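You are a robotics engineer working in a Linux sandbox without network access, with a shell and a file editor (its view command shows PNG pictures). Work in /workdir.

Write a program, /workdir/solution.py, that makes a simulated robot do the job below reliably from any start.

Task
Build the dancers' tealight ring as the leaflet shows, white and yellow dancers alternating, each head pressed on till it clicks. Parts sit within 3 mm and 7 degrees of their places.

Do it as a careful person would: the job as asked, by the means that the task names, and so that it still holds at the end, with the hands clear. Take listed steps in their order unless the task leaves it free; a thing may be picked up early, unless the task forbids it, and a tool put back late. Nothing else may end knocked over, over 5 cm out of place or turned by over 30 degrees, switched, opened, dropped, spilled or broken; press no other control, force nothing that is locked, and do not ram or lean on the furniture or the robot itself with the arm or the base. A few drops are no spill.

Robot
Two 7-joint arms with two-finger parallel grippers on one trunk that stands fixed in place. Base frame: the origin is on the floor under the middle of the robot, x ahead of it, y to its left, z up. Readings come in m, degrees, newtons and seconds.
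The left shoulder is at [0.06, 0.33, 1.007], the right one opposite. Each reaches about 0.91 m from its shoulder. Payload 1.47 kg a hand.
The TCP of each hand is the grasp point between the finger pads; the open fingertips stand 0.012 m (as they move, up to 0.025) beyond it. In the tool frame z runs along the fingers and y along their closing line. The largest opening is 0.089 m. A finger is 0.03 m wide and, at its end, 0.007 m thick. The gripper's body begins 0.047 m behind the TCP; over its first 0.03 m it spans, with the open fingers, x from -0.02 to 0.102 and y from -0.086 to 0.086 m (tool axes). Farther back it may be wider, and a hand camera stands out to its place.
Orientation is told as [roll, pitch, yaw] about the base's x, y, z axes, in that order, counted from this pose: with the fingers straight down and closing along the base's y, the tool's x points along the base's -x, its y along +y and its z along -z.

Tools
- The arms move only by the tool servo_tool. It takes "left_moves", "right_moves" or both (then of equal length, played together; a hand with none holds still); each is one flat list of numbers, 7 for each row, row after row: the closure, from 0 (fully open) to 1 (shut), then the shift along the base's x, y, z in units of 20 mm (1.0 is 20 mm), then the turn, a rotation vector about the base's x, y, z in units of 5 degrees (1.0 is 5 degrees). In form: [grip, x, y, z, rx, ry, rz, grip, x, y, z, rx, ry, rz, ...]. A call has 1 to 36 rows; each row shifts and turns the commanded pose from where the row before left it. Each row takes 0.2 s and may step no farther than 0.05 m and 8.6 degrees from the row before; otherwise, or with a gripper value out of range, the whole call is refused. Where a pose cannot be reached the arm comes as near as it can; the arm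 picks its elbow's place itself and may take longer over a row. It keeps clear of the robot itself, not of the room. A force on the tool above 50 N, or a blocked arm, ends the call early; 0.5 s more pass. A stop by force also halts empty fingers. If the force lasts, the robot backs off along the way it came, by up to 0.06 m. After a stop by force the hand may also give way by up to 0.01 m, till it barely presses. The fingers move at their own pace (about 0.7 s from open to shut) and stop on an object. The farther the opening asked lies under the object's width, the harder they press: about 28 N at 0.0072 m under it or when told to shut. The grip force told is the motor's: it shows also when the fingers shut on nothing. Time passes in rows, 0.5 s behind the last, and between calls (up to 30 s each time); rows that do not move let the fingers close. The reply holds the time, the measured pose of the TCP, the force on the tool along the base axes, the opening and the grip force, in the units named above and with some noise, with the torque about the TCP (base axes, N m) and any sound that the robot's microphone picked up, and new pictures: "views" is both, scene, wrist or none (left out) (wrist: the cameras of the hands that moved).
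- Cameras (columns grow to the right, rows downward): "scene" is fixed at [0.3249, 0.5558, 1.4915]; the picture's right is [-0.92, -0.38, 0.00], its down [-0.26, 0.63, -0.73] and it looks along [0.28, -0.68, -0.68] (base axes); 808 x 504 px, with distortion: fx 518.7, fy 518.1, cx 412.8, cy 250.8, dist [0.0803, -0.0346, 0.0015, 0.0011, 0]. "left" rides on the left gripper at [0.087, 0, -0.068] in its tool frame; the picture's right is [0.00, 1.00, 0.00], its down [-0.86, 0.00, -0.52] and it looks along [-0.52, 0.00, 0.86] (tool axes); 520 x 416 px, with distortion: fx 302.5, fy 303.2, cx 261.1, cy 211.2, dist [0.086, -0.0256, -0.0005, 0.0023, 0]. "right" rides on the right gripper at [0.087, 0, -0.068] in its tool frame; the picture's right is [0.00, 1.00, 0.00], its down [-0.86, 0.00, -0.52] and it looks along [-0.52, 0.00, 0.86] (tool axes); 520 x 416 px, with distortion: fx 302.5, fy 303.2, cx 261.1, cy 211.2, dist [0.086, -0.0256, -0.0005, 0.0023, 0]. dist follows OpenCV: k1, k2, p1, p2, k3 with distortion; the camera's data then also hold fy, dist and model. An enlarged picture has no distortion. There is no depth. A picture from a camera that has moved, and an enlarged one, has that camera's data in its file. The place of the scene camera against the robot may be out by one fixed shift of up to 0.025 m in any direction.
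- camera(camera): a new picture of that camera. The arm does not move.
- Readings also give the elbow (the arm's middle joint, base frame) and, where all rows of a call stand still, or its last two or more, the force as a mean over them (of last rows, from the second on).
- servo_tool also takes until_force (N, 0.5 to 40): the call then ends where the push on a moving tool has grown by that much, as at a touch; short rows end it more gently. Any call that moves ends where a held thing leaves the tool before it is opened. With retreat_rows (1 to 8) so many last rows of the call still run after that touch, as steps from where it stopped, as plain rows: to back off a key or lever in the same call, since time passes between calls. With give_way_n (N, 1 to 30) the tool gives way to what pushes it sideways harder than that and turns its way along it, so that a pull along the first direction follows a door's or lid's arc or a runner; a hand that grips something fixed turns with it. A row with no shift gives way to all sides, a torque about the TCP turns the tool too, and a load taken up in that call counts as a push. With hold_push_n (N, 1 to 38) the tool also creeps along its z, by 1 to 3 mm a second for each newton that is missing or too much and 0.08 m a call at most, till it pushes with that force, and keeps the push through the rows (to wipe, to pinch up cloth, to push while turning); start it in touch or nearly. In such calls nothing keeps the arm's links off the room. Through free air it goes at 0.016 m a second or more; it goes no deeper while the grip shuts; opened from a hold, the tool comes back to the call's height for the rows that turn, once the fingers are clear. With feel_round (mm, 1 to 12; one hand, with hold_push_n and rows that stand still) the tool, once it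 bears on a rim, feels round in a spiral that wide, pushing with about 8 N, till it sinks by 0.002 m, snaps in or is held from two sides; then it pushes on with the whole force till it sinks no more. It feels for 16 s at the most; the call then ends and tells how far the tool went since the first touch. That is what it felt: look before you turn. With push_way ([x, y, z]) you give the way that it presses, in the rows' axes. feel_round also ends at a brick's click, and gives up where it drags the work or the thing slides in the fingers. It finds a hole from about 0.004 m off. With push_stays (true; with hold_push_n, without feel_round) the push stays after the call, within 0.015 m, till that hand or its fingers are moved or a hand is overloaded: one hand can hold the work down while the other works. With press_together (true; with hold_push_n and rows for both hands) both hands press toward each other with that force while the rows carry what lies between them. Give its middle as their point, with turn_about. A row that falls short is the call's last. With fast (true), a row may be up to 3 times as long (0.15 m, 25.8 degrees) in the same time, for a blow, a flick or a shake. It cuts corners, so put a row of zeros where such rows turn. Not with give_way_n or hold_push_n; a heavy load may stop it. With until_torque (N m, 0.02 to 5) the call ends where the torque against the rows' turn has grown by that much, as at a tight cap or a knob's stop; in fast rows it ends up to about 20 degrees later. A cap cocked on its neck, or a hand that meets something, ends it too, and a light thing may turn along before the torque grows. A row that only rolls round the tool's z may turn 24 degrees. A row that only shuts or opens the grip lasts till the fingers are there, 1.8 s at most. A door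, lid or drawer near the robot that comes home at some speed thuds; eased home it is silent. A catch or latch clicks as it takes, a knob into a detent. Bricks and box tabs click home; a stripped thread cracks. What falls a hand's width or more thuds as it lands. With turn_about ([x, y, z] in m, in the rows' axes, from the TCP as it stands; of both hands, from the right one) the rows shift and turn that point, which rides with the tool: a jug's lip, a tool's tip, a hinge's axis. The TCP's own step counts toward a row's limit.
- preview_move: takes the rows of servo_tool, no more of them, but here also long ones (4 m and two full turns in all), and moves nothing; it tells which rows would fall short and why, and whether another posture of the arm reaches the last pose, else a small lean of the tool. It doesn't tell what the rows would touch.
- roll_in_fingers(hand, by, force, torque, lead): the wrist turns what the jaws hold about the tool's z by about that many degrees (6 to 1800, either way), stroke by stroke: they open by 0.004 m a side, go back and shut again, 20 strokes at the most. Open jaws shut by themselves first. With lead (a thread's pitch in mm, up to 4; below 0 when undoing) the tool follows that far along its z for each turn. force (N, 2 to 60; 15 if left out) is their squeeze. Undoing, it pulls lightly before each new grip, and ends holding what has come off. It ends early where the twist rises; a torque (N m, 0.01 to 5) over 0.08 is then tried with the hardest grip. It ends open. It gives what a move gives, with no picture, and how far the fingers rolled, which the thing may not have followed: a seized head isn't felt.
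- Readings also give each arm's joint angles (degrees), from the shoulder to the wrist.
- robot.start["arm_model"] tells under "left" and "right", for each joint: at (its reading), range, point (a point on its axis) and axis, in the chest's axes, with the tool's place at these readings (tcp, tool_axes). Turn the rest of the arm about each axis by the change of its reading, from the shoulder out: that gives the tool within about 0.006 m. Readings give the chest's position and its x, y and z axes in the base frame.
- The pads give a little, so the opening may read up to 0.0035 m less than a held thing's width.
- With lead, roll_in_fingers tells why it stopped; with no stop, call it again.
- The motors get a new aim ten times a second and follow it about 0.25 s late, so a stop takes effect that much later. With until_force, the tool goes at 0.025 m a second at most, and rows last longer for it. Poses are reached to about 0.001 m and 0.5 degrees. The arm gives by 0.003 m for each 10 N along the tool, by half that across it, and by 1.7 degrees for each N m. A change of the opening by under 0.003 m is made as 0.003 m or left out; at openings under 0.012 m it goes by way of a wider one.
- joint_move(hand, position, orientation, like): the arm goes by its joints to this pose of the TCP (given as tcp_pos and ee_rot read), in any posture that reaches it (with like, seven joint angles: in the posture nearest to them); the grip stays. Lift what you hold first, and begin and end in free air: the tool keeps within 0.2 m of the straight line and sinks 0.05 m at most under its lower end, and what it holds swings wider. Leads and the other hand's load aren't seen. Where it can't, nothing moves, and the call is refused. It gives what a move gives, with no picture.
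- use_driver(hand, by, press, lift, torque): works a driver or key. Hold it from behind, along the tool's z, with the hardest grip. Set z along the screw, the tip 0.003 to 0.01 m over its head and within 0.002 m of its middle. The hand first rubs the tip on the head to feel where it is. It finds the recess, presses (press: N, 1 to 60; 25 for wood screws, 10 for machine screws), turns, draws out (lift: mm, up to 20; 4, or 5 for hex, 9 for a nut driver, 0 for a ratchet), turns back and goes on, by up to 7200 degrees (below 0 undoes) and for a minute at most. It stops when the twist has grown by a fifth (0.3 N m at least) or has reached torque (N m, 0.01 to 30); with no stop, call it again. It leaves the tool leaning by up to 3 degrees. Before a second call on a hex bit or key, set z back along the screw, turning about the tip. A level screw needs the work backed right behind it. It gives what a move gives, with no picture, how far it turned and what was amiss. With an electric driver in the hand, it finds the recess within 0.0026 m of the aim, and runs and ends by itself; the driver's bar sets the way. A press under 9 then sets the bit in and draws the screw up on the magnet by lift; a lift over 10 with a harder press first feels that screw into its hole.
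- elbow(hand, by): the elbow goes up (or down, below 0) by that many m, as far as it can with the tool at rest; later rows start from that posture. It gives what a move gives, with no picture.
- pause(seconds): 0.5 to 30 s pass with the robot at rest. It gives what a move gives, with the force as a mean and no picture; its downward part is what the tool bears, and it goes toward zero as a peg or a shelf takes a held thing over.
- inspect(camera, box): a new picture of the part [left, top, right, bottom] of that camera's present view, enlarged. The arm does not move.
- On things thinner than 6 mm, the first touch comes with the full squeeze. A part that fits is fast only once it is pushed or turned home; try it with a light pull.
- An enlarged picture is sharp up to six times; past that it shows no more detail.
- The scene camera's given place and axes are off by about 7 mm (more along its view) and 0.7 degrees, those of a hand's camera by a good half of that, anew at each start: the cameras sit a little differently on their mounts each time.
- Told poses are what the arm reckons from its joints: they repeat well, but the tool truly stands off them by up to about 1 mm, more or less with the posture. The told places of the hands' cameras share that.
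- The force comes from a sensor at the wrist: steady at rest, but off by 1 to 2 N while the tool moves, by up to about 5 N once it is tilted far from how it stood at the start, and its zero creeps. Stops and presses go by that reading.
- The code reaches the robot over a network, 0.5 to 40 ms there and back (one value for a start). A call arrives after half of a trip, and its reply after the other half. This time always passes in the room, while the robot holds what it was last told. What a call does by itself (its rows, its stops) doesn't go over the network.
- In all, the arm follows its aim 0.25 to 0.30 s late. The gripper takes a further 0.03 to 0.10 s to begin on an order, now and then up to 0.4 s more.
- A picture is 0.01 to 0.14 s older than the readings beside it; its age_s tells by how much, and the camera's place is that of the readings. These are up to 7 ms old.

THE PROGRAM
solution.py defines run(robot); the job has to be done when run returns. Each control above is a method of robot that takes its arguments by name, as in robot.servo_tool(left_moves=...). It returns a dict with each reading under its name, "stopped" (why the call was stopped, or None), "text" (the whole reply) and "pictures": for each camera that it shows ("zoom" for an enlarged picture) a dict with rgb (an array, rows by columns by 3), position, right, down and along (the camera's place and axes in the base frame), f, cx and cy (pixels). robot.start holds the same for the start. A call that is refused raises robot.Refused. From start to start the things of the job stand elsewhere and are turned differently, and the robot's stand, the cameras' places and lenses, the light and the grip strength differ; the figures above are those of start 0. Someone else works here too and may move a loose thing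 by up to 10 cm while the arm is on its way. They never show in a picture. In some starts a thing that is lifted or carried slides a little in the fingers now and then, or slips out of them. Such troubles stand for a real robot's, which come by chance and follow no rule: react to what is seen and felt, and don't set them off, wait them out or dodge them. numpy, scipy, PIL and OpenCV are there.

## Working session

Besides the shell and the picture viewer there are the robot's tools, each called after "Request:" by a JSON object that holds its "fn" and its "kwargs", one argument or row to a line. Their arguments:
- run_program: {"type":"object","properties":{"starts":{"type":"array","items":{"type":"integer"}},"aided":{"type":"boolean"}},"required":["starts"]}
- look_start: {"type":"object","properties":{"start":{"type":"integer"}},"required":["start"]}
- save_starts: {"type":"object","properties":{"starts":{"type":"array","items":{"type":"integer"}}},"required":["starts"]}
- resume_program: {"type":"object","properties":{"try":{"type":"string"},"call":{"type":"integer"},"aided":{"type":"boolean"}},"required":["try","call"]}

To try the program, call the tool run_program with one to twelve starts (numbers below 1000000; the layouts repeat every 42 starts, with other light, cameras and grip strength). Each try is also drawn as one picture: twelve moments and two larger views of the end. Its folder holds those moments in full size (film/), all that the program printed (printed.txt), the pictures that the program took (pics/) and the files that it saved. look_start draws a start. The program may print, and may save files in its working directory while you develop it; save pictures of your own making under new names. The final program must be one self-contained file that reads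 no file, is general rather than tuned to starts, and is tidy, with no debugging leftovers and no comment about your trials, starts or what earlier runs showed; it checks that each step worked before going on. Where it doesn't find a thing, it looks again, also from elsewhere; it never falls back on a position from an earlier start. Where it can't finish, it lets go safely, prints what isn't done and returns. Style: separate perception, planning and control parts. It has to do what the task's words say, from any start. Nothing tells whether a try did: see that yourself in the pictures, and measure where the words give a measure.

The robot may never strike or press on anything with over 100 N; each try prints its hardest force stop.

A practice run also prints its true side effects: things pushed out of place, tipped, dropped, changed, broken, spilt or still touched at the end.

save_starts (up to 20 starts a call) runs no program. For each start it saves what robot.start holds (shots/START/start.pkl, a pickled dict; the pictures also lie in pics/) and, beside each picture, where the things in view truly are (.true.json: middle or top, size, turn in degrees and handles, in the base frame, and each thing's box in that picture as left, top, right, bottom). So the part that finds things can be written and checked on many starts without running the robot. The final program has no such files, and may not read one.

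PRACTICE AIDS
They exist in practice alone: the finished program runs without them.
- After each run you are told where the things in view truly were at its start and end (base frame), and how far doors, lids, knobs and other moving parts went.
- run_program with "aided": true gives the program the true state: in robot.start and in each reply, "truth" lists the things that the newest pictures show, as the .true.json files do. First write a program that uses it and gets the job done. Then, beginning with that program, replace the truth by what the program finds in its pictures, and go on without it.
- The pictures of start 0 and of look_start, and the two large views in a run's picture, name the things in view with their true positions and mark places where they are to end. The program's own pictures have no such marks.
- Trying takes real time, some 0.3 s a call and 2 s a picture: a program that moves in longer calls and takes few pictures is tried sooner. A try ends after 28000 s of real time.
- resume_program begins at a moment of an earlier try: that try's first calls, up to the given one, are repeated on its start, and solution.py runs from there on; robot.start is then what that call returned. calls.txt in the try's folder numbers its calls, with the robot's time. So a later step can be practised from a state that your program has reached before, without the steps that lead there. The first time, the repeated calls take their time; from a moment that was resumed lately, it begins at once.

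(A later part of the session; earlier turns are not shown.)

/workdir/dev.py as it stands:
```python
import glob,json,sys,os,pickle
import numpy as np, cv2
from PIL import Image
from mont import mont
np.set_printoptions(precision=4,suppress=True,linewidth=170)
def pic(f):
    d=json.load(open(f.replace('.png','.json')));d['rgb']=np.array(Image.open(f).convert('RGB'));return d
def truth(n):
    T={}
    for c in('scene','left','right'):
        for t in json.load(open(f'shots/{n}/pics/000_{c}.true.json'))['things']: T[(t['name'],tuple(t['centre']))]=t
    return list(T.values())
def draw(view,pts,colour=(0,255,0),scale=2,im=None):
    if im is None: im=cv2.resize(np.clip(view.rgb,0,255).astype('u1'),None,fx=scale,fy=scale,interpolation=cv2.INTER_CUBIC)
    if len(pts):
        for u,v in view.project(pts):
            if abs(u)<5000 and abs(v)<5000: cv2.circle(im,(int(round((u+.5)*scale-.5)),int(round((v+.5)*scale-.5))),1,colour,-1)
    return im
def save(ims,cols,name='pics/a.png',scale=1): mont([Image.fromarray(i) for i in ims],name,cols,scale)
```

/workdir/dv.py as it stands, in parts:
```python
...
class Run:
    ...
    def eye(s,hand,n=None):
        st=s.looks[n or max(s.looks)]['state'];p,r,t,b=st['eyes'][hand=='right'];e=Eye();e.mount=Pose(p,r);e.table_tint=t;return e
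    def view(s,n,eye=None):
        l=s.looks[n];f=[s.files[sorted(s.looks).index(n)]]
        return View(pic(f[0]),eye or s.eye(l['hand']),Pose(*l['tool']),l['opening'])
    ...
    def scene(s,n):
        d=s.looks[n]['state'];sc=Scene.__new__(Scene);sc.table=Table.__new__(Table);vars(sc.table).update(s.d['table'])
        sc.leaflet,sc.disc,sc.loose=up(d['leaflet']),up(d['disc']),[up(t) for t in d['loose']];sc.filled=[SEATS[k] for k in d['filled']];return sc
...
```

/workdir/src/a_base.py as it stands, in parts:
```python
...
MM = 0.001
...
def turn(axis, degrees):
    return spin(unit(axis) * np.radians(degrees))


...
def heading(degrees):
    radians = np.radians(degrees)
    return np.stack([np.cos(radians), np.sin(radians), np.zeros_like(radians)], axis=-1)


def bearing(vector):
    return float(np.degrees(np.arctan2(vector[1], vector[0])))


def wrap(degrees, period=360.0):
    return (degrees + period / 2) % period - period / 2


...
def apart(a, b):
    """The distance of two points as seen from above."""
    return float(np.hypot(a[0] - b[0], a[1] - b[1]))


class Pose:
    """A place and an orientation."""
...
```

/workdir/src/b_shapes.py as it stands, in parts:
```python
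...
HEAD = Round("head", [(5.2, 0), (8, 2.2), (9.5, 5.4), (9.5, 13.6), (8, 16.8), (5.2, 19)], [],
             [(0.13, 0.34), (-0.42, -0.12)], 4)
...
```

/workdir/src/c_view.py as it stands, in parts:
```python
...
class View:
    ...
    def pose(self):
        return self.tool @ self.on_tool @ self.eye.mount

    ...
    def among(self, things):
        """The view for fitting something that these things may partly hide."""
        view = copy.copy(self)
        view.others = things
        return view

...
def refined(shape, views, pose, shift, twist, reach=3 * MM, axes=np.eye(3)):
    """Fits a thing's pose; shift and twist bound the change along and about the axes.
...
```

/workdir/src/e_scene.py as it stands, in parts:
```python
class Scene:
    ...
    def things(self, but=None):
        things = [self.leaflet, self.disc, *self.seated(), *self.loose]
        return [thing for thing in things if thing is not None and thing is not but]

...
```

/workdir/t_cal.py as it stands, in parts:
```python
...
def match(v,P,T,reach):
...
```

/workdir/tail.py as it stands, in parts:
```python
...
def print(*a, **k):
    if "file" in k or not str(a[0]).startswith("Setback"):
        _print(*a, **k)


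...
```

```bash
cd /workdir && ls runs | tail -20; grep -v "    look \|    \. " runs/018_start58/log.txt | awk '/^\[/{n=substr($0,2,3)+0} n>=395&&n<=470' | cut -c1-200 | sed 's/  */ /g' | head -90
```

```text
017_start14
017_start15
017_start16
017_start17
017_start18
017_start19
017_start2
018_start42
018_start44
018_start47
018_start52
018_start53
018_start55
018_start56
018_start57
018_start58
018_start59
018_start60
018_start61
019_start57
[398 535.8] confirmed head [ 0.8349 -0.3499 0.7495] lean 2.1 yaw 1.5 sc 0.00 | err [-0.1 -1.9 0.5] tilt 0 yaw -8.0 (0.0s)
[400 537.4] confirmed head [ 0.8348 -0.3493 0.7496] lean 2.1 yaw 1.5 sc 0.00 | err [-0.2 -1.3 0.6] tilt 0 yaw -8.0 (0.0s)
[406 544.7] in_hand head [ 0.8249 -0.3484 0.871 ] lean 1.9 yaw -178.5 sc 0.87 | err [-0.1 -1.4 0. ] tilt 0 yaw -8.0 change [ 0. 0.1 -0.1] (0.1s)
[408 546.8] in_hand head [0.5444 0.0456 0.8705] lean 0.5 yaw -115.9 sc 0.68 | err [ 0.4 -1.4 -0.5] tilt 2 yaw 54.0 change [-0.3 0.3 -0.2] (0.0s)
[408 546.8] follow_disc disc [0.601 0.0199 0.749 ] lean 0.0 yaw 34.5 sc 0.65 | err [ 1. -1.1 0. ] tilt 0 yaw -56.0 (0.1s)
[408 546.8] seen_at_seat white dancer [0.546 0.0469 0.7915] lean 0.0 yaw -116.1 sc 0.73 | err [ 1. -1.1 0.5] tilt 0 yaw 64.0 (0.0s)
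[410 547.9] in_hand head [0.5462 0.0475 0.8601] lean 0.1 yaw -115.5 sc 0.64 | err [ 0.2 -1.5 0.1] tilt 1 yaw 55.0 change [-0.2 0.1 -0.1] (0.0s)
[410 547.9] follow_disc disc [0.6008 0.0197 0.749 ] lean 0.0 yaw 34.5 sc 0.66 | err [ 0.8 -1.3 0. ] tilt 0 yaw -56.0 (0.1s)
[410 547.9] seen_at_seat white dancer [0.5457 0.0466 0.7915] lean 0.0 yaw -116.1 sc 0.63 | err [ 0.7 -1.4 0.5] tilt 0 yaw 64.0 (0.0s)
[416 555.7] seen_at_seat head [0.5457 0.0463 0.8335] lean 0.0 yaw -115.5 sc 0.81 | err [ 0.7 -1.7 -1.5] tilt 0 yaw 55.0 (0.0s)
[416 555.7] seen_at_seat head [0.5458 0.0466 0.8342] lean 1.2 yaw -115.5 sc 0.80 | err [ 0.8 -1.4 -0.8] tilt 0 yaw 55.0 (0.0s)
[416 555.7] holds True (0.0s)
[416 555.7] ==== STEP filled 11 real 730
[416 555.7] pressing right[[0.546 0.046 0.871] tilt 0 cam 64 c3] (0.0s)
[419 558.4] follow_disc disc [0.6011 0.0201 0.749 ] lean 0.0 yaw 34.5 sc 0.69 | err [ 1.1 -0.9 0. ] tilt 0 yaw -56.0 (0.2s)
[426 569.6] ==== STEP filled 11 real 747
[426 569.6] two_lookouts right (0.0s)
[430 573.9] studied head [ 0.7687 -0.2889 0.7492] lean 89.8 yaw -10.8 sc 0.85 | err [ 0.7 -1.9 0.2] tilt 90 yaw 167.0 (0.7s)
[430 573.9] with_hole_known 90 [[(55, -0.23)], []] (0.0s)
[430 573.9] transfer None (0.3s)
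[430 573.9] !!!! TROUBLE no hand can take the head @ fill/unblock
[430 573.9] ==== STEP filled 11 real 752
[445 595.9] find_disc disc [0.5992 0.0196 0.749 ] lean 0.0 yaw 34.3 sc 0.56 | err [-0.8 -1.4 0. ] tilt 0 yaw -56.0 ; leaflet [0.9127 0.0915 0.8699] lean 0.0 yaw 4.2 sc 0.83 (0.8s)
[445 595.9] two_lookouts left (0.0s)
[449 602.7] follow_disc disc [0.6011 0.0202 0.749 ] lean 0.0 yaw 33.8 sc 0.65 | err [ 1.1 -0.8 0. ] tilt 0 yaw -56.0 (0.3s)
[449 602.7] seen_at_seat head [0.5458 0.0475 0.8332] lean 0.0 yaw -116.2 sc 0.77 | err [ 0.8 -0.5 -0.8] tilt 0 yaw 55.0 (0.0s)
[449 602.7] seen_at_seat head [0.546 0.0474 0.8326] lean 1.4 yaw -116.2 sc 0.76 | err [ 1. -0.6 -1.4] tilt 0 yaw 55.0 (0.0s)
[449 602.7] holds True (0.1s)
[449 602.7] seen_at_seat head [0.6517 0.0541 0.8332] lean 0.0 yaw 124.1 sc 0.78 | err [ 0.7 -0.9 -0.8] tilt 0 yaw 49.0 (0.0s)
[449 602.7] seen_at_seat head [0.6517 0.054 0.8323] lean 0.8 yaw 124.0 sc 0.76 | err [ 0.7 -1. -1.7] tilt 0 yaw 49.0 (0.0s)
[449 602.7] holds True (0.0s)
[449 602.7] seen_at_seat yellow dancer [ 0.6555 -0.0065 0.7912] lean 0.2 yaw 63.9 sc 0.66 | err [ 0.5 -1.5 0.2] tilt 0 yaw -116.0 (0.0s)
[449 602.7] seen_at_seat yellow dancer [ 0.6553 -0.0069 0.7902] lean 0.4 yaw 63.5 sc 0.72 | err [ 0.3 -1.9 -0.8] tilt 0 yaw -116.0 (0.0s)
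[449 602.7] holds True (0.1s)
[449 602.7] seen_at_seat yellow dancer [ 0.5501 -0.0139 0.7912] lean 0.3 yaw -55.4 sc 0.60 | err [ 0.1 -0.9 0.2] tilt 0 yaw -56.0 (0.0s)
[449 602.7] seen_at_seat yellow dancer [ 0.5496 -0.0131 0.7871] lean 0.3 yaw -55.6 sc 0.57 | err [-0.4 -0.1 -3.9] tilt 0 yaw -56.0 (0.0s)
[449 602.7] holds True (0.1s)
[449 602.7] seen_at_seat yellow dancer [0.5962 0.0804 0.791 ] lean 0.1 yaw -178.0 sc 0.57 | err [ 0.2 -1.6 0. ] tilt 0 yaw -176.0 (0.0s)
[449 602.7] seen_at_seat yellow dancer [0.5965 0.0808 0.79 ] lean 0.3 yaw -176.6 sc 0.56 | err [ 0.5 -1.2 -1. ] tilt 0 yaw -176.0 (0.0s)
[449 602.7] holds True (0.1s)
[449 602.7] seen_at_seat white dancer [ 0.6052 -0.0409 0.7908] lean 0.2 yaw 3.1 sc 0.67 | err [ 0.2 -0.9 -0.2] tilt 0 yaw -176.0 (0.0s)
[449 602.7] seen_at_seat white dancer [ 0.6052 -0.0411 0.79 ] lean 0.5 yaw 3.1 sc 0.68 | err [ 0.2 -1.1 -1. ] tilt 0 yaw -176.0 (0.0s)
[449 602.7] holds True (0.1s)
[449 602.7] seen_at_seat white dancer [0.5459 0.0476 0.7913] lean 0.4 yaw -116.3 sc 0.62 | err [ 0.9 -0.4 0.3] tilt 0 yaw 64.0 (0.0s)
[449 602.7] seen_at_seat white dancer [0.546 0.0475 0.7908] lean 0.5 yaw -116.4 sc 0.65 | err [ 1. -0.5 -0.2] tilt 0 yaw 64.0 (0.0s)
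[449 602.7] holds True (0.1s)
[449 602.7] seen_at_seat white dancer [0.6517 0.0541 0.7911] lean 0.3 yaw 122.7 sc 0.62 | err [ 0.7 -0.9 0.1] tilt 0 yaw -56.0 (0.0s)
[449 602.7] seen_at_seat white dancer [0.6521 0.054 0.7904] lean 0.8 yaw 122.3 sc 0.63 | err [ 1.1 -1. -0.6] tilt 0 yaw -56.0 (0.0s)
[449 602.7] holds True (0.1s)
[449 602.7] seen_at_seat tube [0.6014 0.0204 0.7952] lean 0.2 yaw 34.4 sc 0.78 | err [ 0.4 -0.6 0.2] tilt 0 yaw -75.0 (0.0s)
[449 602.7] seen_at_seat tube [0.6012 0.0204 0.7943] lean 0.7 yaw 33.7 sc 0.83 | err [ 0.2 -0.6 -0.7] tilt 0 yaw -75.0 (0.0s)
[449 602.7] holds True (0.1s)
[449 602.7] seen_at_seat head [ 0.6069 -0.0404 0.8336] lean 0.0 yaw 4.0 sc 0.04 | err [-44.1 -95.4 -0.4] tilt 0 yaw 49.0 (0.0s)
[449 602.7] seen_at_seat head [ 0.6069 -0.0403 0.8337] lean 1.3 yaw 3.9 sc 0.04 | err [-44.1 -95.3 -0.3] tilt 0 yaw 49.0 (0.0s)
[449 602.7] holds False (0.0s)
[449 602.7] seen_at_seat head [0.5966 0.0804 0.8335] lean 0.0 yaw -176.1 sc 0.00 | err [-54.4 25.4 -0.5] tilt 0 yaw 49.0 (0.0s)
[449 602.7] seen_at_seat head [0.5975 0.0805 0.8346] lean 1.8 yaw -176.2 sc 0.00 | err [-53.5 25.5 0.6] tilt 0 yaw 49.0 (0.0s)
[449 602.7] holds False (0.0s)
[449 602.7] seen_at_seat head [ 0.5506 -0.014 0.8335] lean 0.0 yaw -56.2 sc 0.00 | err [ 5.6 -62. -0.5] tilt 0 yaw 55.0 (0.0s)
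[449 602.7] seen_at_seat head [ 0.5507 -0.0141 0.8345] lean 1.8 yaw -56.2 sc 0.00 | err [ 5.7 -62.1 0.5] tilt 0 yaw 55.0 (0.0s)
[449 602.7] holds False (0.1s)
[449 602.7] seen_at_seat head [ 0.6568 -0.0065 0.8334] lean 0.0 yaw 63.8 sc 0.01 | err [ 5.8 -61.5 -0.6] tilt 0 yaw 49.0 (0.0s)
[449 602.7] seen_at_seat head [ 0.6572 -0.0063 0.8329] lean 0.8 yaw 63.8 sc 0.01 | err [ 6.2 -61.3 -1.1] tilt 0 yaw 49.0 (0.0s)
[449 602.7] holds False (0.0s)
[449 602.7] list_loose 
 head [ 0.7677 -0.2901 0.7582] lean 0.2 yaw 0.0 sc 0.73
 head [0.5553 0.2234 0.7484] lean 0.1 yaw 0.0 sc 0.68
 head [ 0.6328 -0.2634 0.757 ] lean 0.2 yaw -0.0 sc 0.59
 head [ 0.678 -0.1734 0.7556] lean 0.2 yaw -0.0 sc 0.55
 head [ 0.6113 -0.2572 0.7475] lean 0.0 yaw 0.0 sc 0.40
 head [ 0.6157 -0.1415 0.7495] lean 0.2 yaw -0.0 sc 0.38
 head [0.6129 0.3662 0.7569] lean 0.0 yaw -0.0 sc 0.37 (0.0s)
[449 602.7] ==== STEP filled 11 real 789
[449 602.7] two_lookouts right (0.0s)
[454 615.0] studied head [ 0.7683 -0.289 0.7489] lean 89.1 yaw -12.2 sc 0.85 | err [ 0.3 -2. -0.1] tilt 90 yaw 167.0 (0.7s)
[454 615.0] with_hole_known 91 [[(67, -0.44), (64, -0.02)], []] (0.0s)
[454 615.0] transfer None (0.4s)
[454 615.0] !!!! TROUBLE no hand can take the head @ fill/unblock
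[454 615.0] ==== STEP filled 11 real 801
[469 633.1] find_disc disc [0.5995 0.0195 0.749 ] lean 0.0 yaw 34.1 sc 0.55 | err [-0.5 -1.5 0. ] tilt 0 yaw -56.0 ; leaflet [0.9127 0.0915 0.8699] lean 0.0 yaw 4.2 sc 0.83 (0.8s)
[469 633.1] two_lookouts left (0.0s)
```

```bash
cd /workdir && cat src/a_base.py | sed -n 1,113p
```

```text
"""Builds the dancers' tealight ring with two arms, guided by the cameras on the hands.

The file has five parts: shapes, perception, planning, control and the job itself.
Lengths are in metres and, unless a name says otherwise, angles in degrees.
"""
import collections
import copy
import functools
import itertools

import cv2
import numpy as np
from scipy.optimize import least_squares
from scipy.spatial.transform import Rotation

MM = 0.001
X_AXIS, Y_AXIS, UP = np.eye(3)
FINGERS_DOWN = np.diag([-1.0, 1.0, -1.0])


class Trouble(Exception):
    """A step did not work out. shape names the kind of part, if any, that may have fallen."""

    def __init__(self, message, shape=None):
        super().__init__(message)
        self.shape = shape


def unit(vector):
    vector = np.asarray(vector, float)
    return vector / np.maximum(np.linalg.norm(vector, axis=-1, keepdims=True), 1e-12)


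def spin(vector):
    """The rotation matrix of a rotation vector given in radians."""
    return cv2.Rodrigues(np.asarray(vector, float))[0]


def turn(axis, degrees):
    return spin(unit(axis) * np.radians(degrees))


def turn_between(start, end):
    """The rotation vector, in degrees, that takes one orientation to another."""
    return Rotation.from_matrix(end @ start.T).as_rotvec(degrees=True)


def swing_onto(start, end):
    """The shortest rotation that takes one direction to another."""
    axis = np.cross(start, end)
    if np.linalg.norm(axis) < 1e-9:
        return np.eye(3) if np.dot(start, end) > 0 else turn(square_to(start), 180)
    return spin(unit(axis) * np.arctan2(np.linalg.norm(axis), np.dot(start, end)))


def square_to(direction):
    return unit(np.cross(direction, X_AXIS if abs(direction[0]) < 0.7 else Y_AXIS))


def angle_between(a, b):
    return float(np.degrees(np.arccos(np.clip(unit(a) @ unit(b), -1, 1))))


def heading(degrees):
    radians = np.radians(degrees)
    return np.stack([np.cos(radians), np.sin(radians), np.zeros_like(radians)], axis=-1)


def bearing(vector):
    return float(np.degrees(np.arctan2(vector[1], vector[0])))


def wrap(degrees, period=360.0):
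    return (degrees + period / 2) % period - period / 2


def at_height(point, z):
    return np.array([point[0], point[1], z], float)


def apart(a, b):
    """The distance of two points as seen from above."""
    return float(np.hypot(a[0] - b[0], a[1] - b[1]))


class Pose:
    """A place and an orientation."""

    def __init__(self, pos=(0, 0, 0), rot=None):
        self.pos = np.array(pos, float)
        self.rot = np.eye(3) if rot is None else np.array(rot, float)

    def __matmul__(self, other):
        return Pose(self.pos + self.rot @ other.pos, self.rot @ other.rot)

    def inverse(self):
        return Pose(-self.rot.T @ self.pos, self.rot.T)

    def to_world(self, points):
        return np.asarray(points, float) @ self.rot.T + self.pos

    def to_local(self, points):
        return (np.asarray(points, float) - self.pos) @ self.rot

    def shifted(self, shift):
        return Pose(self.pos + shift, self.rot)

    def turned(self, rot, about):
        return Pose(about + rot @ (self.pos - about), rot @ self.rot)

    @property
    def axis(self):
        return self.rot[:, 2]
```

```bash
cd /workdir && cat src/b_shapes.py | sed -n 1,250p; cat cover.py
```

```text
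# ======================================================================================
# Shapes: the parts, the leaflet and the hand. A part's origin is the middle of its foot.
# ======================================================================================

TABLE = 0.740
MAT, RAIL = TABLE + 8 * MM, TABLE + 18 * MM
CLUTTER = TABLE + 107 * MM


def ring(radius, z, count):
    """Points on a level circle, with its directions there."""
    angles = np.arange(count) * 360 / count
    return heading(angles) * radius + UP * z, heading(angles + 90)


def dotted(starts, ends, step):
    """Points spread on straight pieces, with the pieces' directions."""
    starts, ways = np.asarray(starts, float), np.subtract(ends, starts)
    counts = np.maximum(1, np.linalg.norm(ways, axis=1) // step).astype(int)
    piece = np.repeat(np.arange(len(starts)), counts)
    share = np.concatenate([(np.arange(count) + 0.5) / count for count in counts])
    return starts[piece] + share[:, None] * ways[piece], unit(ways)[piece]


def dotted_loop(corners, step):
    return dotted(corners, np.roll(corners, -1, axis=0), step)


def joined(pieces):
    return tuple(np.concatenate(column) for column in zip(*pieces))


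def silhouette(vertices, eye, count):
    """The outline of a convex body as seen from the eye."""
    rays = vertices - eye
    ahead = unit(rays.mean(axis=0))
    right = square_to(ahead)
    flat = rays @ np.array([right, np.cross(ahead, right)]).T / (rays @ ahead)[:, None]
    loop = cv2.convexHull(flat.astype(np.float32), returnPoints=False)[:, 0]
    loop = np.append(loop, loop[0])
    run = np.append(0, np.cumsum(np.linalg.norm(np.diff(flat[loop], axis=0), axis=1)))

    def at(shares):
        return np.stack([np.interp(shares % 1 * run[-1], run, column)
                         for column in vertices[loop].T], axis=1)

    shares = np.arange(count) / count
    return at(shares), unit(at(shares + 0.2 / count) - at(shares - 0.2 / count))


def lathe(profile, count):
    return np.concatenate([ring(radius * MM, z * MM, count)[0] for radius, z in profile])


def box_skin(low, high, step):
    """Points on the faces of a box."""
    sides = [np.linspace(a, b, int(np.ceil((b - a) / step)) + 1) for a, b in zip(low, high)]
    grid = np.stack(np.meshgrid(*sides, indexing="ij"), axis=-1).reshape(-1, 3)
    return grid[(np.isclose(grid, low) | np.isclose(grid, high)).any(axis=1)]


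class Shape:
    """What the cameras and the planner need to know of a thing.

    edges(eye) gives the points and directions of the lines seen from a place. spots(eye)
    gives points of the thing's main colour and, if it has one, of its second. tints bounds
    these colours: the logarithms of red and of blue over green, less the table top's.
    """

    def __init__(self, name, width, height, cloud, tints):
        self.name, self.width, self.height = name, width * MM, height * MM
        self.cloud, self.tints = cloud, np.array(tints, float).reshape(-1, 2, 2)
        self.middle = UP * self.height / 2
        self.bounds = np.array([cloud.min(axis=0) - 1e-6, cloud.max(axis=0) + 1e-6])

    def has_colour(self, tints, rank):
        return ((tints >= self.tints[rank, :, 0]) & (tints <= self.tints[rank, :, 1])).all(axis=-1)

    def hides(self, points, eye):
        """Which of the points the thing covers from the eye; all is in its own frame."""
        ways = unit(eye - points) + 1e-9
        walls = (self.bounds[:, None] - points) / ways
        first, last = np.maximum(walls.min(axis=0).max(axis=1), MM), walls.max(axis=0).min(axis=1)
        met = last > first
        steps = first[met, None] + (last - first)[met, None] * np.linspace(0, 1, 20) ** 1.5
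        met[met] = self.contains(points[met, None] + ways[met, None] * steps[..., None]).any(axis=1)
        return met

    def contains(self, points):
        return np.hypot(points[..., 0], points[..., 1]) < self.width / 2

    def leaning(self):
        return [turn(heading(way), 14) @ rot for way in range(0, 360, 45) for rot in self.standing()]

    def resting(self, rot):
        """The pose, turned so, on a floor at height zero with the middle over the origin."""
        return Pose(at_height(-rot @ self.middle, -(self.cloud @ rot[2]).min()), rot)


class Round(Shape):
    """A turned part, given in mm by its outline, the circles on its top and a tip on it."""

    def __init__(self, name, outline, circles, tints, spot_radius, tip=()):
        corners = np.array([(0, 0, 0), *((r, 0, z) for r, z in (*outline, *tip)),
                            (0, 0, (tip or outline)[-1][1])], float)
        dense = np.vstack([corners, dotted(corners[:-1], corners[1:], 2.0)[0]])
        cloud = np.concatenate([ring(r * MM, z * MM, max(1, int(3.2 * r)))[0] for r, _, z in dense])
        super().__init__(name, 2 * corners[:, 0].max(), outline[-1][1], cloud, tints)
        self.body = lathe(outline, 60)
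        self.tip = lathe(tip, 16) if tip else None
        self.circles, self.spot_radius = circles, spot_radius * MM

    def edges(self, eye):
        pieces = [silhouette(self.body, eye, 56)]
        if eye[2] > self.height:
            pieces += [ring(radius * MM, z * MM, 36) for radius, z in self.circles]
            if self.tip is not None:
                pieces.append(silhouette(self.tip, eye, 10))
        return joined(pieces)

    def spots(self, eye):
        ahead = unit(eye - self.middle)
        if self.tip is not None and ahead[2] > 0.4:
            return [ring(self.spot_radius, self.height, 8)[0], ring(MM, self.height + 7 * MM, 4)[0]]
        return [self.middle + ring(self.spot_radius, 0, 8)[0] @ swing_onto(UP, ahead).T]

    def standing(self):
        return [np.eye(3)]

    def toppled(self):
        lying = [turn(heading(yaw), 90) for yaw in range(0, 360, 15)]
        if self.tip is None:
            return lying + [turn(X_AXIS, 180)]
        return lying + [turn(heading(yaw), 137) for yaw in range(0, 360, 15)]


class Disc(Shape):
    SLOT_RADIUS, SLOT_LENGTH, SLOT_WIDTH = 61.1 * MM, 24.6 * MM, 8.55 * MM
    RECESS_RADIUS, DEPTH = 23.35 * MM, 10 * MM

    def __init__(self):
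        outline = [(80, 0), (80, 18), *((radius, 18) for radius in range(78, 23, -2))]
        super().__init__("disc", 160, 18, lathe(outline, 240), [(0.45, 1.2), (-0.3, 0.05)])
        half = np.array([(1, 1, 0), (-1, 1, 0), (-1, -1, 0), (1, -1, 0)]) / 2
        mouth = half * (self.SLOT_LENGTH, self.SLOT_WIDTH, 0) + UP * self.DEPTH
        self.lines = joined([ring(self.width / 2, self.height - MM, 72),
                             ring(self.RECESS_RADIUS, self.height, 30),
                             *(dotted_loop(self.slot(k).to_world(mouth), 2.7 * MM)
                               for k in range(6))])

    def slot(self, index):
        """The pose of a dancer that stands in this slot."""
        foot = at_height(heading(60.0 * index) * self.SLOT_RADIUS, self.height - self.DEPTH)
        return Pose(foot, turn(UP, 60.0 * index + 90))

    def edges(self, eye):
        return self.lines

    def spots(self, eye):
        return [ring(42 * MM, self.height, 12)[0]]

    def standing(self):
        return [turn(UP, yaw) for yaw in range(0, 60, 5)]


class Dancer(Shape):
    """A flat figure: x runs along its width, y through its thickness."""

    THICKNESS, SHOULDERS = 8 * MM, 76 * MM
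    ELBOWS, FOOT = (25.9 * MM, 58.6 * MM), (16 * MM, 13 * MM)
    HALF_OUTLINE = [(12, 0), (12, 10), (16, 10), (16, 14), (8.1, 14), (8.9, 30), (15.8, 30),
                    (11, 39), (25.9, 58.6), (15.8, 76)]
    ARM_WINDOW = [(9.1, 41.8), (21.4, 58.8), (13.6, 72), (2.5, 53)]
    LEG_WINDOW = [(4.1, 14), (4.9, 30), (-4.9, 30), (-4.1, 14)]
    INLAYS = [[(9.6, 33.4), (0, 49), (-9.6, 33.4)], [(9.6, 72.6), (-9.6, 72.6), (0, 57)]]

    def __init__(self, name, tints):
        def mirrored(corners):
            return [(-x, z) for x, z in reversed(corners)]

        def in_space(corners):
            return np.array([(x, 0, z) for x, z in corners]) * MM

        outline = self.HALF_OUTLINE + mirrored(self.HALF_OUTLINE)
        cuts = [outline, self.ARM_WINDOW, mirrored(self.ARM_WINDOW), self.LEG_WINDOW]
        self.solid = np.zeros((400, 320), np.uint8)
        cv2.fillPoly(self.solid, [np.rint(np.array(cut) * 4 + (160, 40)).astype(np.int32)
                                  for cut in cuts], 1)
        self.solid = cv2.erode(self.solid, np.ones((3, 3), np.uint8))
        self.cut = joined([dotted_loop(in_space(cut), 4 * MM) for cut in cuts])
        self.inlay = joined([dotted_loop(in_space(inlay), 3 * MM) for inlay in self.INLAYS])
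        self.side = Y_AXIS * self.THICKNESS / 2
        corners = in_space(outline)
        self.across = dotted(corners - self.side, corners + self.side, 2.6 * MM)
        self.peg = lathe([(2.5, 76), (2.5, 84.5), (1.8, 86.3), (0.5, 87)], 16)
        rim = np.vstack([corners, dotted_loop(corners, 1.5 * MM)[0]])
        cloud = np.vstack([rim + share * self.side for share in (-1, -0.5, 0, 0.5, 1)] + [self.peg])
        super().__init__(name, 52, 87, cloud, tints)

    def edges(self, eye):
        near = self.side * np.sign(eye[1])
        pieces = [(self.cut[0] + near, self.cut[1]), (self.cut[0] - near, self.cut[1]), self.across]
        if abs(eye[1]) > 0.15 * np.linalg.norm(eye - self.middle):
            pieces.append((self.inlay[0] + near, self.inlay[1]))
        peg = silhouette(self.peg, eye, 14)
        points, ways = joined(pieces + [tuple(column[peg[0][:, 2] > 78 * MM] for column in peg)])
        seen = ~self.hides(points, eye)
        return points[seen], ways[seen]

    def contains(self, points):
        return self.solid[(points[..., 2] / MM * 4 + 40.5).astype(int),
                          (points[..., 0] / MM * 4 + 160.5).astype(int)] > 0

    def spots(self, eye):
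        upper = np.array([(6, 0, 75), (12, 0, 75), (17.5, 0, 69), (21, 0, 63)]) * MM
        near = self.side * np.sign(eye[1])
        body = np.vstack([upper, upper * (-1, 1, 1)]) + near / 2
        if abs(eye[1]) < 0.3 * np.linalg.norm(eye - self.middle):
            return [body]
        return [body, np.array([(0, 0, 68), (0, 0, 66), (0, 0, 40), (0, 0, 38)]) * MM + near]

    def standing(self):
        return [turn(UP, yaw) for yaw in range(0, 180, 10)]

    def toppled(self):
        return [turn(UP, yaw) @ turn(X_AXIS, lean)
                for yaw in range(0, 360, 10) for lean in (108, 90, 72, 50)]


class Leaflet(Shape):
    """The stand's sloping sheet: y runs along its lower edge and x points behind it."""

    SHEET, LEAN = (0.42, 0.30), 30

    def __init__(self):
        width, length = self.SHEET
        rise = turn(Y_AXIS, self.LEAN) @ UP * length
        self.corners = np.array([Y_AXIS * width / 2 * side + rise * top
                                 for side, top in ((1, 0), (-1, 0), (-1, 1), (1, 1))])
        across, up = np.meshgrid(np.arange(-width / 2, width / 2, 1.4 * MM), np.linspace(0, 1, 200))
        sheet = across.reshape(-1, 1) * Y_AXIS + up.reshape(-1, 1) * rise
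        prop = sheet * (-1, 1, 1) + X_AXIS * 2 * rise[0]
        super().__init__("leaflet", width / MM, rise[2] / MM, np.vstack([sheet, prop]),
                         [(0.04, 0.2), (-0.1, 0.06)])
        self.lines = dotted_loop(self.corners, 12 * MM)

    def edges(self, eye):
        return self.lines
# coverage of the planner for fallen parts: python cover.py RUN shape nfilled count
from dv import *
def trial(R,kind,nf,count,seed=0,draw_=True):
    job=job_at(R,R.tagged('insert')[0]);sc,pl=job.scene,job.planner
    first=job_at(R,R.tagged('examine')[0]).scene
    rng=np.random.default_rng(seed)
    sc.filled=SEATS[:nf];seat=SEATS[nf];shape=seat.shape
    loose=[]
    for s in (WHITE,YELLOW,HEAD):
        loose+=[t for t in first.loose if t.shape is s][:sc.needed(s)-(s is shape)]
    res=[];S=2
    im=cv2.cvtColor(np.clip((Space(sc.table,sc.things()[:2]+sc.seated()+loose).heights[0]-.73)/.06*200,0,200).astype(np.uint8),cv2.COLOR_GRAY2BGR);im=cv2.resize(im,None,fx=S,fy=S)
    while len(res)<count:
        if shape is HEAD:
            p=sc.disc.middle+heading(rng.uniform(0,360))*rng.uniform(.04,.2);rot=shape.toppled()[rng.integers(25)] if rng.random()<.6 else np.eye(3)
        else:
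            a=sc.table.rack+rng.normal(0,.04,3);b=sc.disc.middle+rng.normal(0,.04,3);p=a+(b-a)*np.clip(rng.uniform(-.3,1.3),0,1)+heading(rng.uniform(0,360))*.045
            rot=turn(UP,rng.uniform(0,360))@turn(X_AXIS,90)
        sc.loose=list(loose);h=Space(sc.table,sc.things()).heights[0]
        t=Thing(shape,shape.resting(rot).shifted(at_height(p,0)));under=h[map_cells(t.cloud)]
        if under.max()>.77 or under.min()<.73: continue
        if (under>under.max()-.001).mean()<.55: continue
        t=Thing(shape,t.pose.shifted(UP*float(under.max())),.8);sc.loose.append(t)
        r=pl.transfer(t,pl.onto_seat(seat)) if shape is HEAD else None
        r=r or pl.aside(t,[sc.disc.middle],seat)
        k=0 if r else 2
        if not r:
            sc.loose=[t];k=1 if pl.aside(t,[sc.disc.middle],seat) else 2
        res.append(k)
        P=t.cloud[::3];rr,cc=map_cells(P)
        for x,y in zip(rr,cc): im[x*S:x*S+S,y*S:y*S+S]=[(0,255,0),(0,200,255),(0,0,255)][k]
    print(R.dir[-12:],shape.name,nf,np.bincount(res,minlength=3))
    r,c=map_cells(sc.disc.middle);return im[(r-110)*S:(r+110)*S,(c-110)*S:(c+200)*S][::-1,::-1]
if __name__=='__main__':
    ims=[trial(Run(r),None,nf,int(sys.argv[2])) for r in ('017_start15','017_start18','017_start13') for nf in eval(sys.argv[1])]
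    k=len(eval(sys.argv[1]));cv2.imwrite('pics/a.png',np.vstack([np.hstack(ims[i:i+k]) for i in range(0,len(ims),k)]))
```

```bash
cd /workdir && sed -n 250,370p src/b_shapes.py; cat ed.py; cat lint.py | head -30
```

```text
        return self.lines

    def contains(self, points):
        return points[..., 2] < self.height * (1 - np.abs(points[..., 0] / self.corners[2, 0] - 1))

    def spots(self, eye):
        centre = self.corners.mean(axis=0)
        return [centre + 0.93 * (dotted_loop(self.corners, 50 * MM)[0] - centre)]

    def standing(self):
        return [turn(UP, yaw) for yaw in range(-45, 46, 3)]


DISC, LEAFLET = Disc(), Leaflet()
HOLDER = Round("holder", [(21.9, 0), (22.9, 1), (22.9, 23), (21.9, 24)], [(22.9, 23), (19.8, 22.8)],
               [(0.05, 0.8), (-2.5, -0.35)], 16)
TEALIGHT = Round("tealight", [(18.4, 0), (19, 0.7), (19, 27), (18.3, 27.6)], [(18.8, 27.3)],
                 [(0.035, 0.2), (-0.16, 0.04), (0.15, 0.8), (-2.0, -0.2)], 12,
                 tip=[(2.5, 27.6), (4.35, 33.5), (0.4, 45)])
TUBE = Round("tube", [(26.5, 0), (26.5, 75)], [(26.5, 75), (24.3, 75)],
             [(0.04, 0.5), (-0.55, -0.07)], 21)
HEAD = Round("head", [(5.2, 0), (8, 2.2), (9.5, 5.4), (9.5, 13.6), (8, 16.8), (5.2, 19)], [],
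             [(0.13, 0.34), (-0.42, -0.12)], 4)
WHITE = Dancer("white dancer", [(0.025, 0.19), (-0.15, 0.07), (0.2, 1.5), (-0.4, 0.1)])
YELLOW = Dancer("yellow dancer", [(0.05, 0.5), (-2.5, -0.45), (-1.5, 0.03), (-1.0, 0.1)])

# A seat: the part, its pose on the disc, how deep it goes in and the seat that guides it.
Seat = collections.namedtuple("Seat", "shape pose depth base")
RECESS = Seat(HOLDER, Pose(UP * 8 * MM), 10 * MM, None)
SLOTS = [Seat((WHITE, YELLOW)[k % 2], DISC.slot(k), 10 * MM, None) for k in (0, 2, 4, 1, 3, 5)]
PEGS = [Seat(HEAD, slot.pose.shifted(UP * Dancer.SHOULDERS), 11 * MM, slot) for slot in SLOTS]
SEATS = [RECESS, Seat(TEALIGHT, Pose(UP * 13 * MM), 19 * MM, RECESS),
         Seat(TUBE, Pose(UP * 18 * MM), 14 * MM, RECESS), *SLOTS, *PEGS]


class Assembly(Disc):
    """The disc together with the parts at these seats."""

    def __init__(self, seats):
        super().__init__()
        self.parts = [Thing(seat.shape, seat.pose) for seat in seats]

    def in_sight(self, points, eye, but=None):
        others = [part for part in self.parts if part is not but and part.shape is not TUBE]
        return (points[:, 2] > self.height - 2 * MM) & ~hidden(points, eye, others)

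    def edges(self, eye):
        pieces = [tuple(column[self.in_sight(self.lines[0], eye)] for column in self.lines)]
        for part in self.parts:
            points, ways = part.shape.edges(part.pose.to_local(eye))
            points, ways = part.pose.to_world(points[::2]), ways[::2] @ part.pose.rot.T
            seen = self.in_sight(points, eye, but=part)
            pieces.append((points[seen], ways[seen]))
        return joined(pieces)

    def spots(self, eye):
        points = np.vstack([ring(radius * MM, self.height, 18)[0] for radius in (42, 73)])
        return [points[self.in_sight(points, eye)]]


def hidden(points, eye, things):
    """Which of the points any of the things covers from the eye."""
    covered = np.zeros(len(points), bool)
    for thing in things:
        covered |= thing.shape.hides(thing.pose.to_local(points), thing.pose.to_local(eye))
    return covered


class Thing:
    """A shape at a pose; score tells how well the pictures bore it out."""

    def __init__(self, shape, pose, score=0.0):
        self.shape, self.pose, self.score = shape, pose, score

    @property
    def middle(self):
        return self.pose.to_world(self.shape.middle)

    @property
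    def cloud(self):
        return self.pose.to_world(self.shape.cloud)

    @property
    def lean(self):
        return angle_between(self.pose.axis, UP)


WIDEST = 0.0888
CAMERA = Pose((0.087, 0, -0.068), np.array([(0, 1, 0), (-0.857, 0, -0.515), (-0.515, 0, 0.857)]).T)


def fingertips(opening):
    """How far the fingertips stand beyond the tool's point; they swing on 55 mm links."""
    return float(np.sqrt(0.055 ** 2 - (opening / 2 - 0.009) ** 2) - 0.030)


def finger_boxes(opening):
    """Boxes round both fingers and their links, in the tool's frame, each as two corners."""
    pad, tip = opening / 2 / MM, fingertips(opening) / MM
    boxes = [((-12, pad, tip - 3), (12, pad + 7, tip)),
             ((-16, pad, tip - 45), (16, pad + 7, tip - 3)),
             ((-9, pad + 7, tip - 45), (9, pad + 14, tip - 8)),
             ((-16, pad, tip - 70), (16, pad + 23, tip - 40)),
             ((-12, 10, -75), (12, pad + 36, tip - 54)),
             ((-12, 10, -80), (12, 62 + 0.56 * pad, -38))]
    boxes = np.array(boxes) * MM
    return np.concatenate([boxes, np.sort(boxes * (1, -1, 1), axis=1)])


BODY_BOXES = np.array([((-31, -55, -150), (41, 55, -44)), ((-60, -24, -120), (-27, 24, -76)),
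                       ((66, -28, -105), (106, 28, -58)), ((30, -12, -150), (90, 12, -90))]) * MM


@functools.lru_cache(maxsize=None)
def hand_points(opening):
    """Points on the hand's skin, in the tool's frame, and which of them are off the fingers."""
    boxes = finger_boxes(opening)
    slim = boxes[:, 1, 2] > 0
    fingers = np.vstack([box_skin(*box, 6 * MM) for box in boxes[slim]])
    body = np.vstack([box_skin(*box, 15 * MM) for box in (*boxes[~slim], *BODY_BOXES)])
    return np.vstack([fingers, body]), np.arange(len(fingers) + len(body)) >= len(fingers)
def sub(f,a,b):
    f=f if '/' in f or f=='tail.py' else __import__('glob').glob(f'/workdir/src/{f}_*.py')[0]
    s=open(f).read();assert s.count(a)==1,(f,a[:80],s.count(a));open(f,'w').write(s.replace(a,b))
import ast,sys,builtins,symtable
src=open(sys.argv[1]).read();tree=ast.parse(src);top=symtable.symtable(src,'s','exec')
defined={s.get_name() for s in top.get_symbols() if s.is_assigned() or s.is_imported() or s.is_namespace()}|set(dir(builtins))
used=set()
def walk(t):
    for s in t.get_symbols():
        if s.is_referenced() and (s.is_global() or t is top):
            used.add(s.get_name())
            if s.get_name() not in defined: print('undefined',s.get_name(),'in',t.get_name())
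        if t is not top and t.get_type()=='function' and s.is_assigned() and not s.is_referenced() and not s.is_parameter() and s.is_local() and not s.get_name().startswith(('_','.')) and not any(s.get_name() in [q.get_name() for q in c.get_symbols()] for c in t.get_children()): pass
    for c in t.get_children(): walk(c)
walk(top)
attrs={n.attr for n in ast.walk(tree) if isinstance(n,ast.Attribute) and isinstance(n.ctx,ast.Load)}
if len(sys.argv)>2:
    print('unused globals',sorted(n for n in defined-set(dir(builtins))-used if n!='run'))
    print('unused methods',[f.name for c in tree.body if isinstance(c,ast.ClassDef) for f in c.body if isinstance(f,ast.FunctionDef) and f.name not in attrs and not f.name.startswith('__')])
    print('long lines',[i+1 for i,l in enumerate(src.split('\n')) if len(l)>110])
```

```bash
cd /workdir && grep -v "    look \|    \. \|seen_at_seat\|holds \|follow_disc\|^ *head\|^ *[a-z]" runs/018_start58/log.txt | awk '/^\[/{n=substr($0,2,3)+0} n>=470&&n<=640' | cut -c1-200 | sed 's/  */ /g' | head -70
```

```text
[473 640.7] list_loose 
[473 640.7] ==== STEP filled 11 real 830
[473 640.7] two_lookouts left (0.0s)
[477 647.1] studied head [0.5559 0.2251 0.7494] lean 0.9 yaw -1.2 sc 0.85 | err [ 0.9 -0.9 0.4] tilt 0 yaw 57.0 (0.7s)
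[477 647.1] with_hole_known 1 [[], [(38, -0.07), (36, -0.06)]] (0.0s)
[477 647.1] transfer left grip [ 0. 0. 28.] pitch 0 open 0.039 [[0.556 0.225 0.768] tilt 1 cam -61 c3] [[ 0.605 -0.041 0.852] tilt 0 cam -116 c4] (0.1s)
[480 652.0] confirmed head [0.5557 0.225 0.7494] lean 0.9 yaw -1.2 sc 0.00 | err [ 0.7 -1. 0.4] tilt 0 yaw 57.0 (0.0s)
[482 653.6] confirmed head [0.5555 0.225 0.7494] lean 0.9 yaw -1.2 sc 0.00 | err [ 0.5 -1. 0.4] tilt 0 yaw 57.0 (0.0s)
[488 660.9] in_hand head [0.555 0.2256 0.8722] lean 0.9 yaw 118.8 sc 0.86 | err [-1. -0.4 -0.8] tilt 3 yaw 59.0 change [-1. -0.1 -0.7] (0.1s)
[490 662.6] in_hand head [ 0.6055 -0.04 0.8713] lean 0.2 yaw 63.9 sc 0.79 | err [ 0.5 0. -0.7] tilt 2 yaw 4.0 change [ 0. -0.2 -0. ] (0.1s)
[492 663.9] in_hand head [ 0.6047 -0.0401 0.8604] lean 0.5 yaw 63.6 sc 0.78 | err [ 0.7 -0.1 -0.6] tilt 2 yaw 4.0 change [-0.4 0.1 -0.3] (0.0s)
[498 671.7] ==== STEP filled 12 real 874
[498 671.7] pressing left[[ 0.605 -0.041 0.871] tilt 0 cam -116 c3] (0.0s)
[506 682.9] ==== STEP filled 12 real 887
[506 682.9] two_lookouts right (0.0s)
[511 692.8] studied head [ 0.7684 -0.2888 0.7493] lean 89.3 yaw -12.6 sc 0.85 | err [ 0.4 -1.8 0.3] tilt 90 yaw 167.0 (0.6s)
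[511 692.8] with_hole_known 91 [[(66, -0.36), (64, -0.04)], []] (0.0s)
[511 692.8] transfer None (0.4s)
[511 692.8] !!!! TROUBLE no hand can take the head @ fill/unblock
[511 692.8] ==== STEP filled 12 real 896
[526 712.3] find_disc disc [0.5995 0.0194 0.749 ] lean 0.0 yaw 34.3 sc 0.59 | err [-0.5 -1.6 0. ] tilt 0 yaw -56.0 ; leaflet [0.9127 0.0915 0.8699] lean 0.0 yaw 4.2 sc 0.83 (0.9s)
[526 712.3] two_lookouts left (0.0s)
[530 719.2] list_loose 
[530 719.2] ==== STEP filled 12 real 920
[530 719.2] two_lookouts right (0.0s)
[535 732.7] studied head [ 0.7683 -0.2886 0.7492] lean 89.3 yaw -12.3 sc 0.86 | err [ 0.3 -1.6 0.2] tilt 90 yaw 167.0 (0.7s)
[535 732.7] with_hole_known 91 [[(67, -0.09), (64, -0.05)], []] (0.0s)
[535 732.7] transfer None (0.4s)
[535 732.7] !!!! TROUBLE no hand can take the head @ fill/unblock
[535 732.7] ==== STEP filled 12 real 931
[550 751.1] find_disc disc [0.5995 0.0193 0.749 ] lean 0.0 yaw 34.4 sc 0.56 | err [-0.5 -1.7 0. ] tilt 0 yaw -56.0 ; leaflet [0.9127 0.0915 0.8699] lean 0.0 yaw 4.2 sc 0.83 (0.9s)
[550 751.1] two_lookouts left (0.0s)
[554 758.0] list_loose 
[554 758.0] ==== STEP filled 12 real 960
[554 758.0] two_lookouts right (0.0s)
[559 767.8] studied head [ 0.7686 -0.2884 0.7492] lean 89.4 yaw -11.7 sc 0.85 | err [ 0.6 -1.4 0.2] tilt 90 yaw 167.0 (0.6s)
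[559 767.8] with_hole_known 89 [[], [(54, -0.11)]] (0.0s)
[559 767.8] transfer None (0.3s)
[559 767.8] !!!! TROUBLE no hand can take the head @ fill/unblock
[559 767.8] ==== STEP filled 12 real 970
[574 789.5] find_disc disc [0.5992 0.0195 0.749 ] lean 0.0 yaw 34.4 sc 0.52 | err [-0.8 -1.5 0. ] tilt 0 yaw -56.0 ; leaflet [0.9127 0.0915 0.8699] lean 0.0 yaw 4.2 sc 0.83 (0.8s)
[574 789.5] two_lookouts left (0.0s)
[578 797.9] list_loose 
[578 797.9] ==== STEP filled 12 real 995
[578 797.9] two_lookouts right (0.0s)
[583 811.1] studied head [ 0.7683 -0.2884 0.7489] lean 10.6 yaw 0.0 sc 0.80 | err [ 0.3 -1.4 -0.1] tilt 90 yaw 167.0 (0.7s)
[583 811.1] with_hole_known 11 [[], [(38, -0.1), (26, -0.12)]] (0.0s)
[583 811.1] transfer right grip [ 4. 0. 34.] pitch 30 open 0.039 [[ 0.765 -0.29 0.774] tilt 24 cam 110 c50] [[0.593 0.081 0.858] tilt 30 cam 4 c32] (0.5s)
[586 815.3] confirmed head [ 0.7691 -0.2894 0.7489] lean 10.6 yaw 0.0 sc 0.00 | err [ 1.1 -2.4 -0.1] tilt 90 yaw 167.0 (0.0s)
[588 817.1] confirmed head [ 0.7685 -0.2894 0.749 ] lean 10.6 yaw 0.0 sc 0.00 | err [ 0.5 -2.4 -0. ] tilt 90 yaw 167.0 (0.0s)
[594 824.2] in_hand head [ 0.7585 -0.2895 0.8711] lean 10.5 yaw -73.7 sc 0.73 | err [ 0.5 -1.5 0.1] tilt 89 yaw 168.0 change [ 0.3 -0.1 -0.1] (0.1s)
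[597 829.6] in_hand head [0.5979 0.081 0.8712] lean 0.2 yaw -176.2 sc 0.55 | err [-0.1 -1. 0.2] tilt 92 yaw 68.0 change [1.1 0. 0.5] (0.0s)
[599 830.8] in_hand head [0.5966 0.0801 0.8617] lean 0.3 yaw -175.6 sc 0.55 | err [ 0.6 -0.9 0.7] tilt 92 yaw 68.0 change [ 0.5 0. -0.1] (0.0s)
[602 852.5] !!!! TROUBLE the head does not go in @ fill/_insert2/insert
[602 852.5] ==== STEP filled 12 real 1051
[606 856.2] find_disc disc [0.6006 0.0194 0.749 ] lean 0.0 yaw 34.4 sc 0.60 | err [ 0.6 -1.6 0. ] tilt 0 yaw -56.0 ; leaflet [0.9127 0.0915 0.8699] lean 0.0 yaw 4.2 sc 0.83 (0.3s)
[606 856.2] ==== STEP filled 12 real 1056
[608 858.3] in_hand head [0.5597 0.1798 0.8708] lean 0.1 yaw 180.0 sc 0.74 | err [ 0.7 -1.2 -0.2] tilt 89 yaw 62.0 change [-0.4 -0.1 -0.5] (0.1s)
[613 864.7] ==== STEP filled 12 real 1063
[613 864.7] two_lookouts left (0.0s)
[619 873.1] studied head [0.5601 0.1807 0.7489] lean 90.7 yaw 63.7 sc 0.85 | err [ 0.1 -1.3 -0.1] tilt 90 yaw 63.0 (1.0s)
[623 879.9] with_hole_known 89 [[(48, -0.09)], [(60, 0.14), (50, 0.26)]] (0.0s)
[623 879.9] transfer right grip [21. 0. 21.] pitch 45 open 0.039 [[0.55 0.186 0.77 ] tilt 44 cam 152 c40] [[0.575 0.079 0.845] tilt 45 cam 4 c111] (0.7s)
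[627 888.7] confirmed head [0.5604 0.1811 0.7489] lean 89.3 yaw 63.7 sc 0.00 | err [ 0.4 -0.9 -0.1] tilt 90 yaw 63.0 (0.0s)
[629 890.3] confirmed head [0.5607 0.1812 0.749 ] lean 89.3 yaw 63.7 sc 0.00 | err [ 0.7 -0.8 -0. ] tilt 90 yaw 63.0 (0.0s)
[635 897.8] in_hand head [0.5604 0.1807 0.8725] lean 89.2 yaw -22.6 sc 0.71 | err [ 0.4 -1.3 -0.5] tilt 90 yaw 63.0 change [-0.5 -0.4 -0.3] (0.1s)
[636 897.8] REFUSED joint_move it found no way there; nothing moved
[636 897.8] !!!! TROUBLE the robot refused a move: it found no way there; nothing moved @ fill/_insert2/insert/travel/fly/swing/call
[636 897.8] ==== STEP filled 12 real 1088
[637 897.8] REFUSED joint_move it found no way there; nothing moved
```

```bash
cd /workdir && cat > hd.py <<'EOF'
from dv import *
import re
def cases(pattern):
    for d in sorted(glob.glob('/workdir/runs/'+pattern)):
        if not os.path.exists(d+'/rec.pkl'): continue
        R=Run(os.path.basename(d))
        for l in open(d+'/log.txt'):
            m=re.match(r'\[ *(\d+) .*\] studied head \[(.*?)\] lean ([\d.]+).* sc ([\d.-]+) \| err \[(.*?)\] tilt (\d+) yaw (\S+)',l)
            if m:
                n=int(m[1]);ns=[k for k in sorted(R.looks) if k<=n][-2:]
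                yield R,ns,np.array(m[2].split(),float),float(m[3]),float(m[4]),np.array(m[5].split(),float),int(m[6]),float(m[7])
if __name__=='__main__':
    out=[]
    for R,ns,c,lean,sc0,err,tilt,yaw in cases(sys.argv[1]):
        sc=R.scene(ns[-1]);part=min([p for p in sc.loose if p.shape is HEAD],key=lambda p:apart(p.middle,c))
        views=[R.view(n).among(sc.things(but=part)) for n in ns]
        def fit(rot,tw): return refined(HEAD,views,Pose(c-rot@HEAD.middle,rot),2*MM,tw,reach=1.8*MM)
        st=fit(np.eye(3),0.1)
        ly=max((fit(turn(heading(y),90),(0.1,0.1,10)) for y in range(0,180,22)),key=lambda t:t.score)
        out.append((R.dir[-11:],ns[-1],tilt,lean,round(sc0,2),round(st.score,2),round(ly.score,2),round(float(np.linalg.norm(err)),1),round(wrap(bearing(ly.pose.axis)-yaw,180))))
    pickle.dump(out,open('hd.pkl','wb'))
    o=[x for x in out if x[7]<6]
    for name,sel in (('standing',lambda t:t<20 or t>160),('lying',lambda t:70<t<110)):
        d=np.array([x[5]-x[6] for x in o if sel(x[2])]);print(name,len(d),np.round(np.percentile(d,[0,2,10,50,90,98,100]),2))
    for x in out:
        if x[7]>=6 or 20<x[2]<160 or x[5]-x[6]<.04: print(x)
EOF
time python hd.py '01[78]_*'
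```

```text
standing 75 [-0.02  0.05  0.05  0.06  0.08  0.09  0.09]
lying 17 [-0.16 -0.16 -0.15 -0.08 -0.04 -0.03 -0.03]
('017_start11', 576, 90, 10.5, 0.76, 0.75, 0.78, 1.5, 86)
('017_start11', 634, 90, 90.9, 0.78, 0.71, 0.8, 3.4, -89)
('017_start11', 667, 90, 88.6, 0.79, 0.72, 0.79, 3.6, -89)
('017_start11', 698, 90, 92.0, 0.83, 0.72, 0.82, 2.4, -89)
('017_start11', 730, 90, 94.5, 0.8, 0.71, 0.8, 3.6, -89)
('017_start11', 762, 90, 93.7, 0.79, 0.71, 0.76, 3.5, -89)
('017_start11', 793, 90, 1.9, 0.78, 0.78, 0.81, 1.7, -90)
('017_start11', 818, 90, 91.0, 0.81, 0.72, 0.81, 3.7, -89)
('017_start16', 713, 0, 5.2, 0.56, 0.55, 0.57, 3.9, 33)
('018_start44', 459, 90, 89.1, 0.84, 0.8, 0.84, 1.5, -90)
('018_start58', 430, 90, 89.8, 0.85, 0.77, 0.85, 2.0, -88)
('018_start58', 454, 90, 89.1, 0.85, 0.72, 0.85, 2.0, 89)
('018_start58', 511, 90, 89.3, 0.85, 0.7, 0.85, 1.9, 89)
('018_start58', 535, 90, 89.3, 0.86, 0.71, 0.86, 1.6, 89)
('018_start58', 559, 90, 89.4, 0.85, 0.79, 0.85, 1.5, -89)
('018_start58', 583, 90, 10.6, 0.8, 0.78, 0.83, 1.4, -89)
('018_start58', 619, 90, 90.7, 0.85, 0.69, 0.85, 1.3, 89)
('018_start59', 375, 90, 87.6, 0.85, 0.78, 0.85, 0.5, -89)
('018_start60', 456, 0, 88.0, 0.28, 0.22, 0.28, 254.3, 53)
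('018_start60', 461, 0, 5.5, 0.27, 0.26, 0.32, 128.4, -25)
('018_start60', 466, 0, 84.0, 0.37, 0.28, 0.36, 180.4, -50)
('018_start60', 471, 0, 83.4, 0.34, 0.28, 0.34, 266.3, 64)
('018_start60', 475, 0, 93.1, 0.26, 0.2, 0.27, 278.3, 64)
real	0m44.773s
user	0m43.768s
sys	0m0.374s
```

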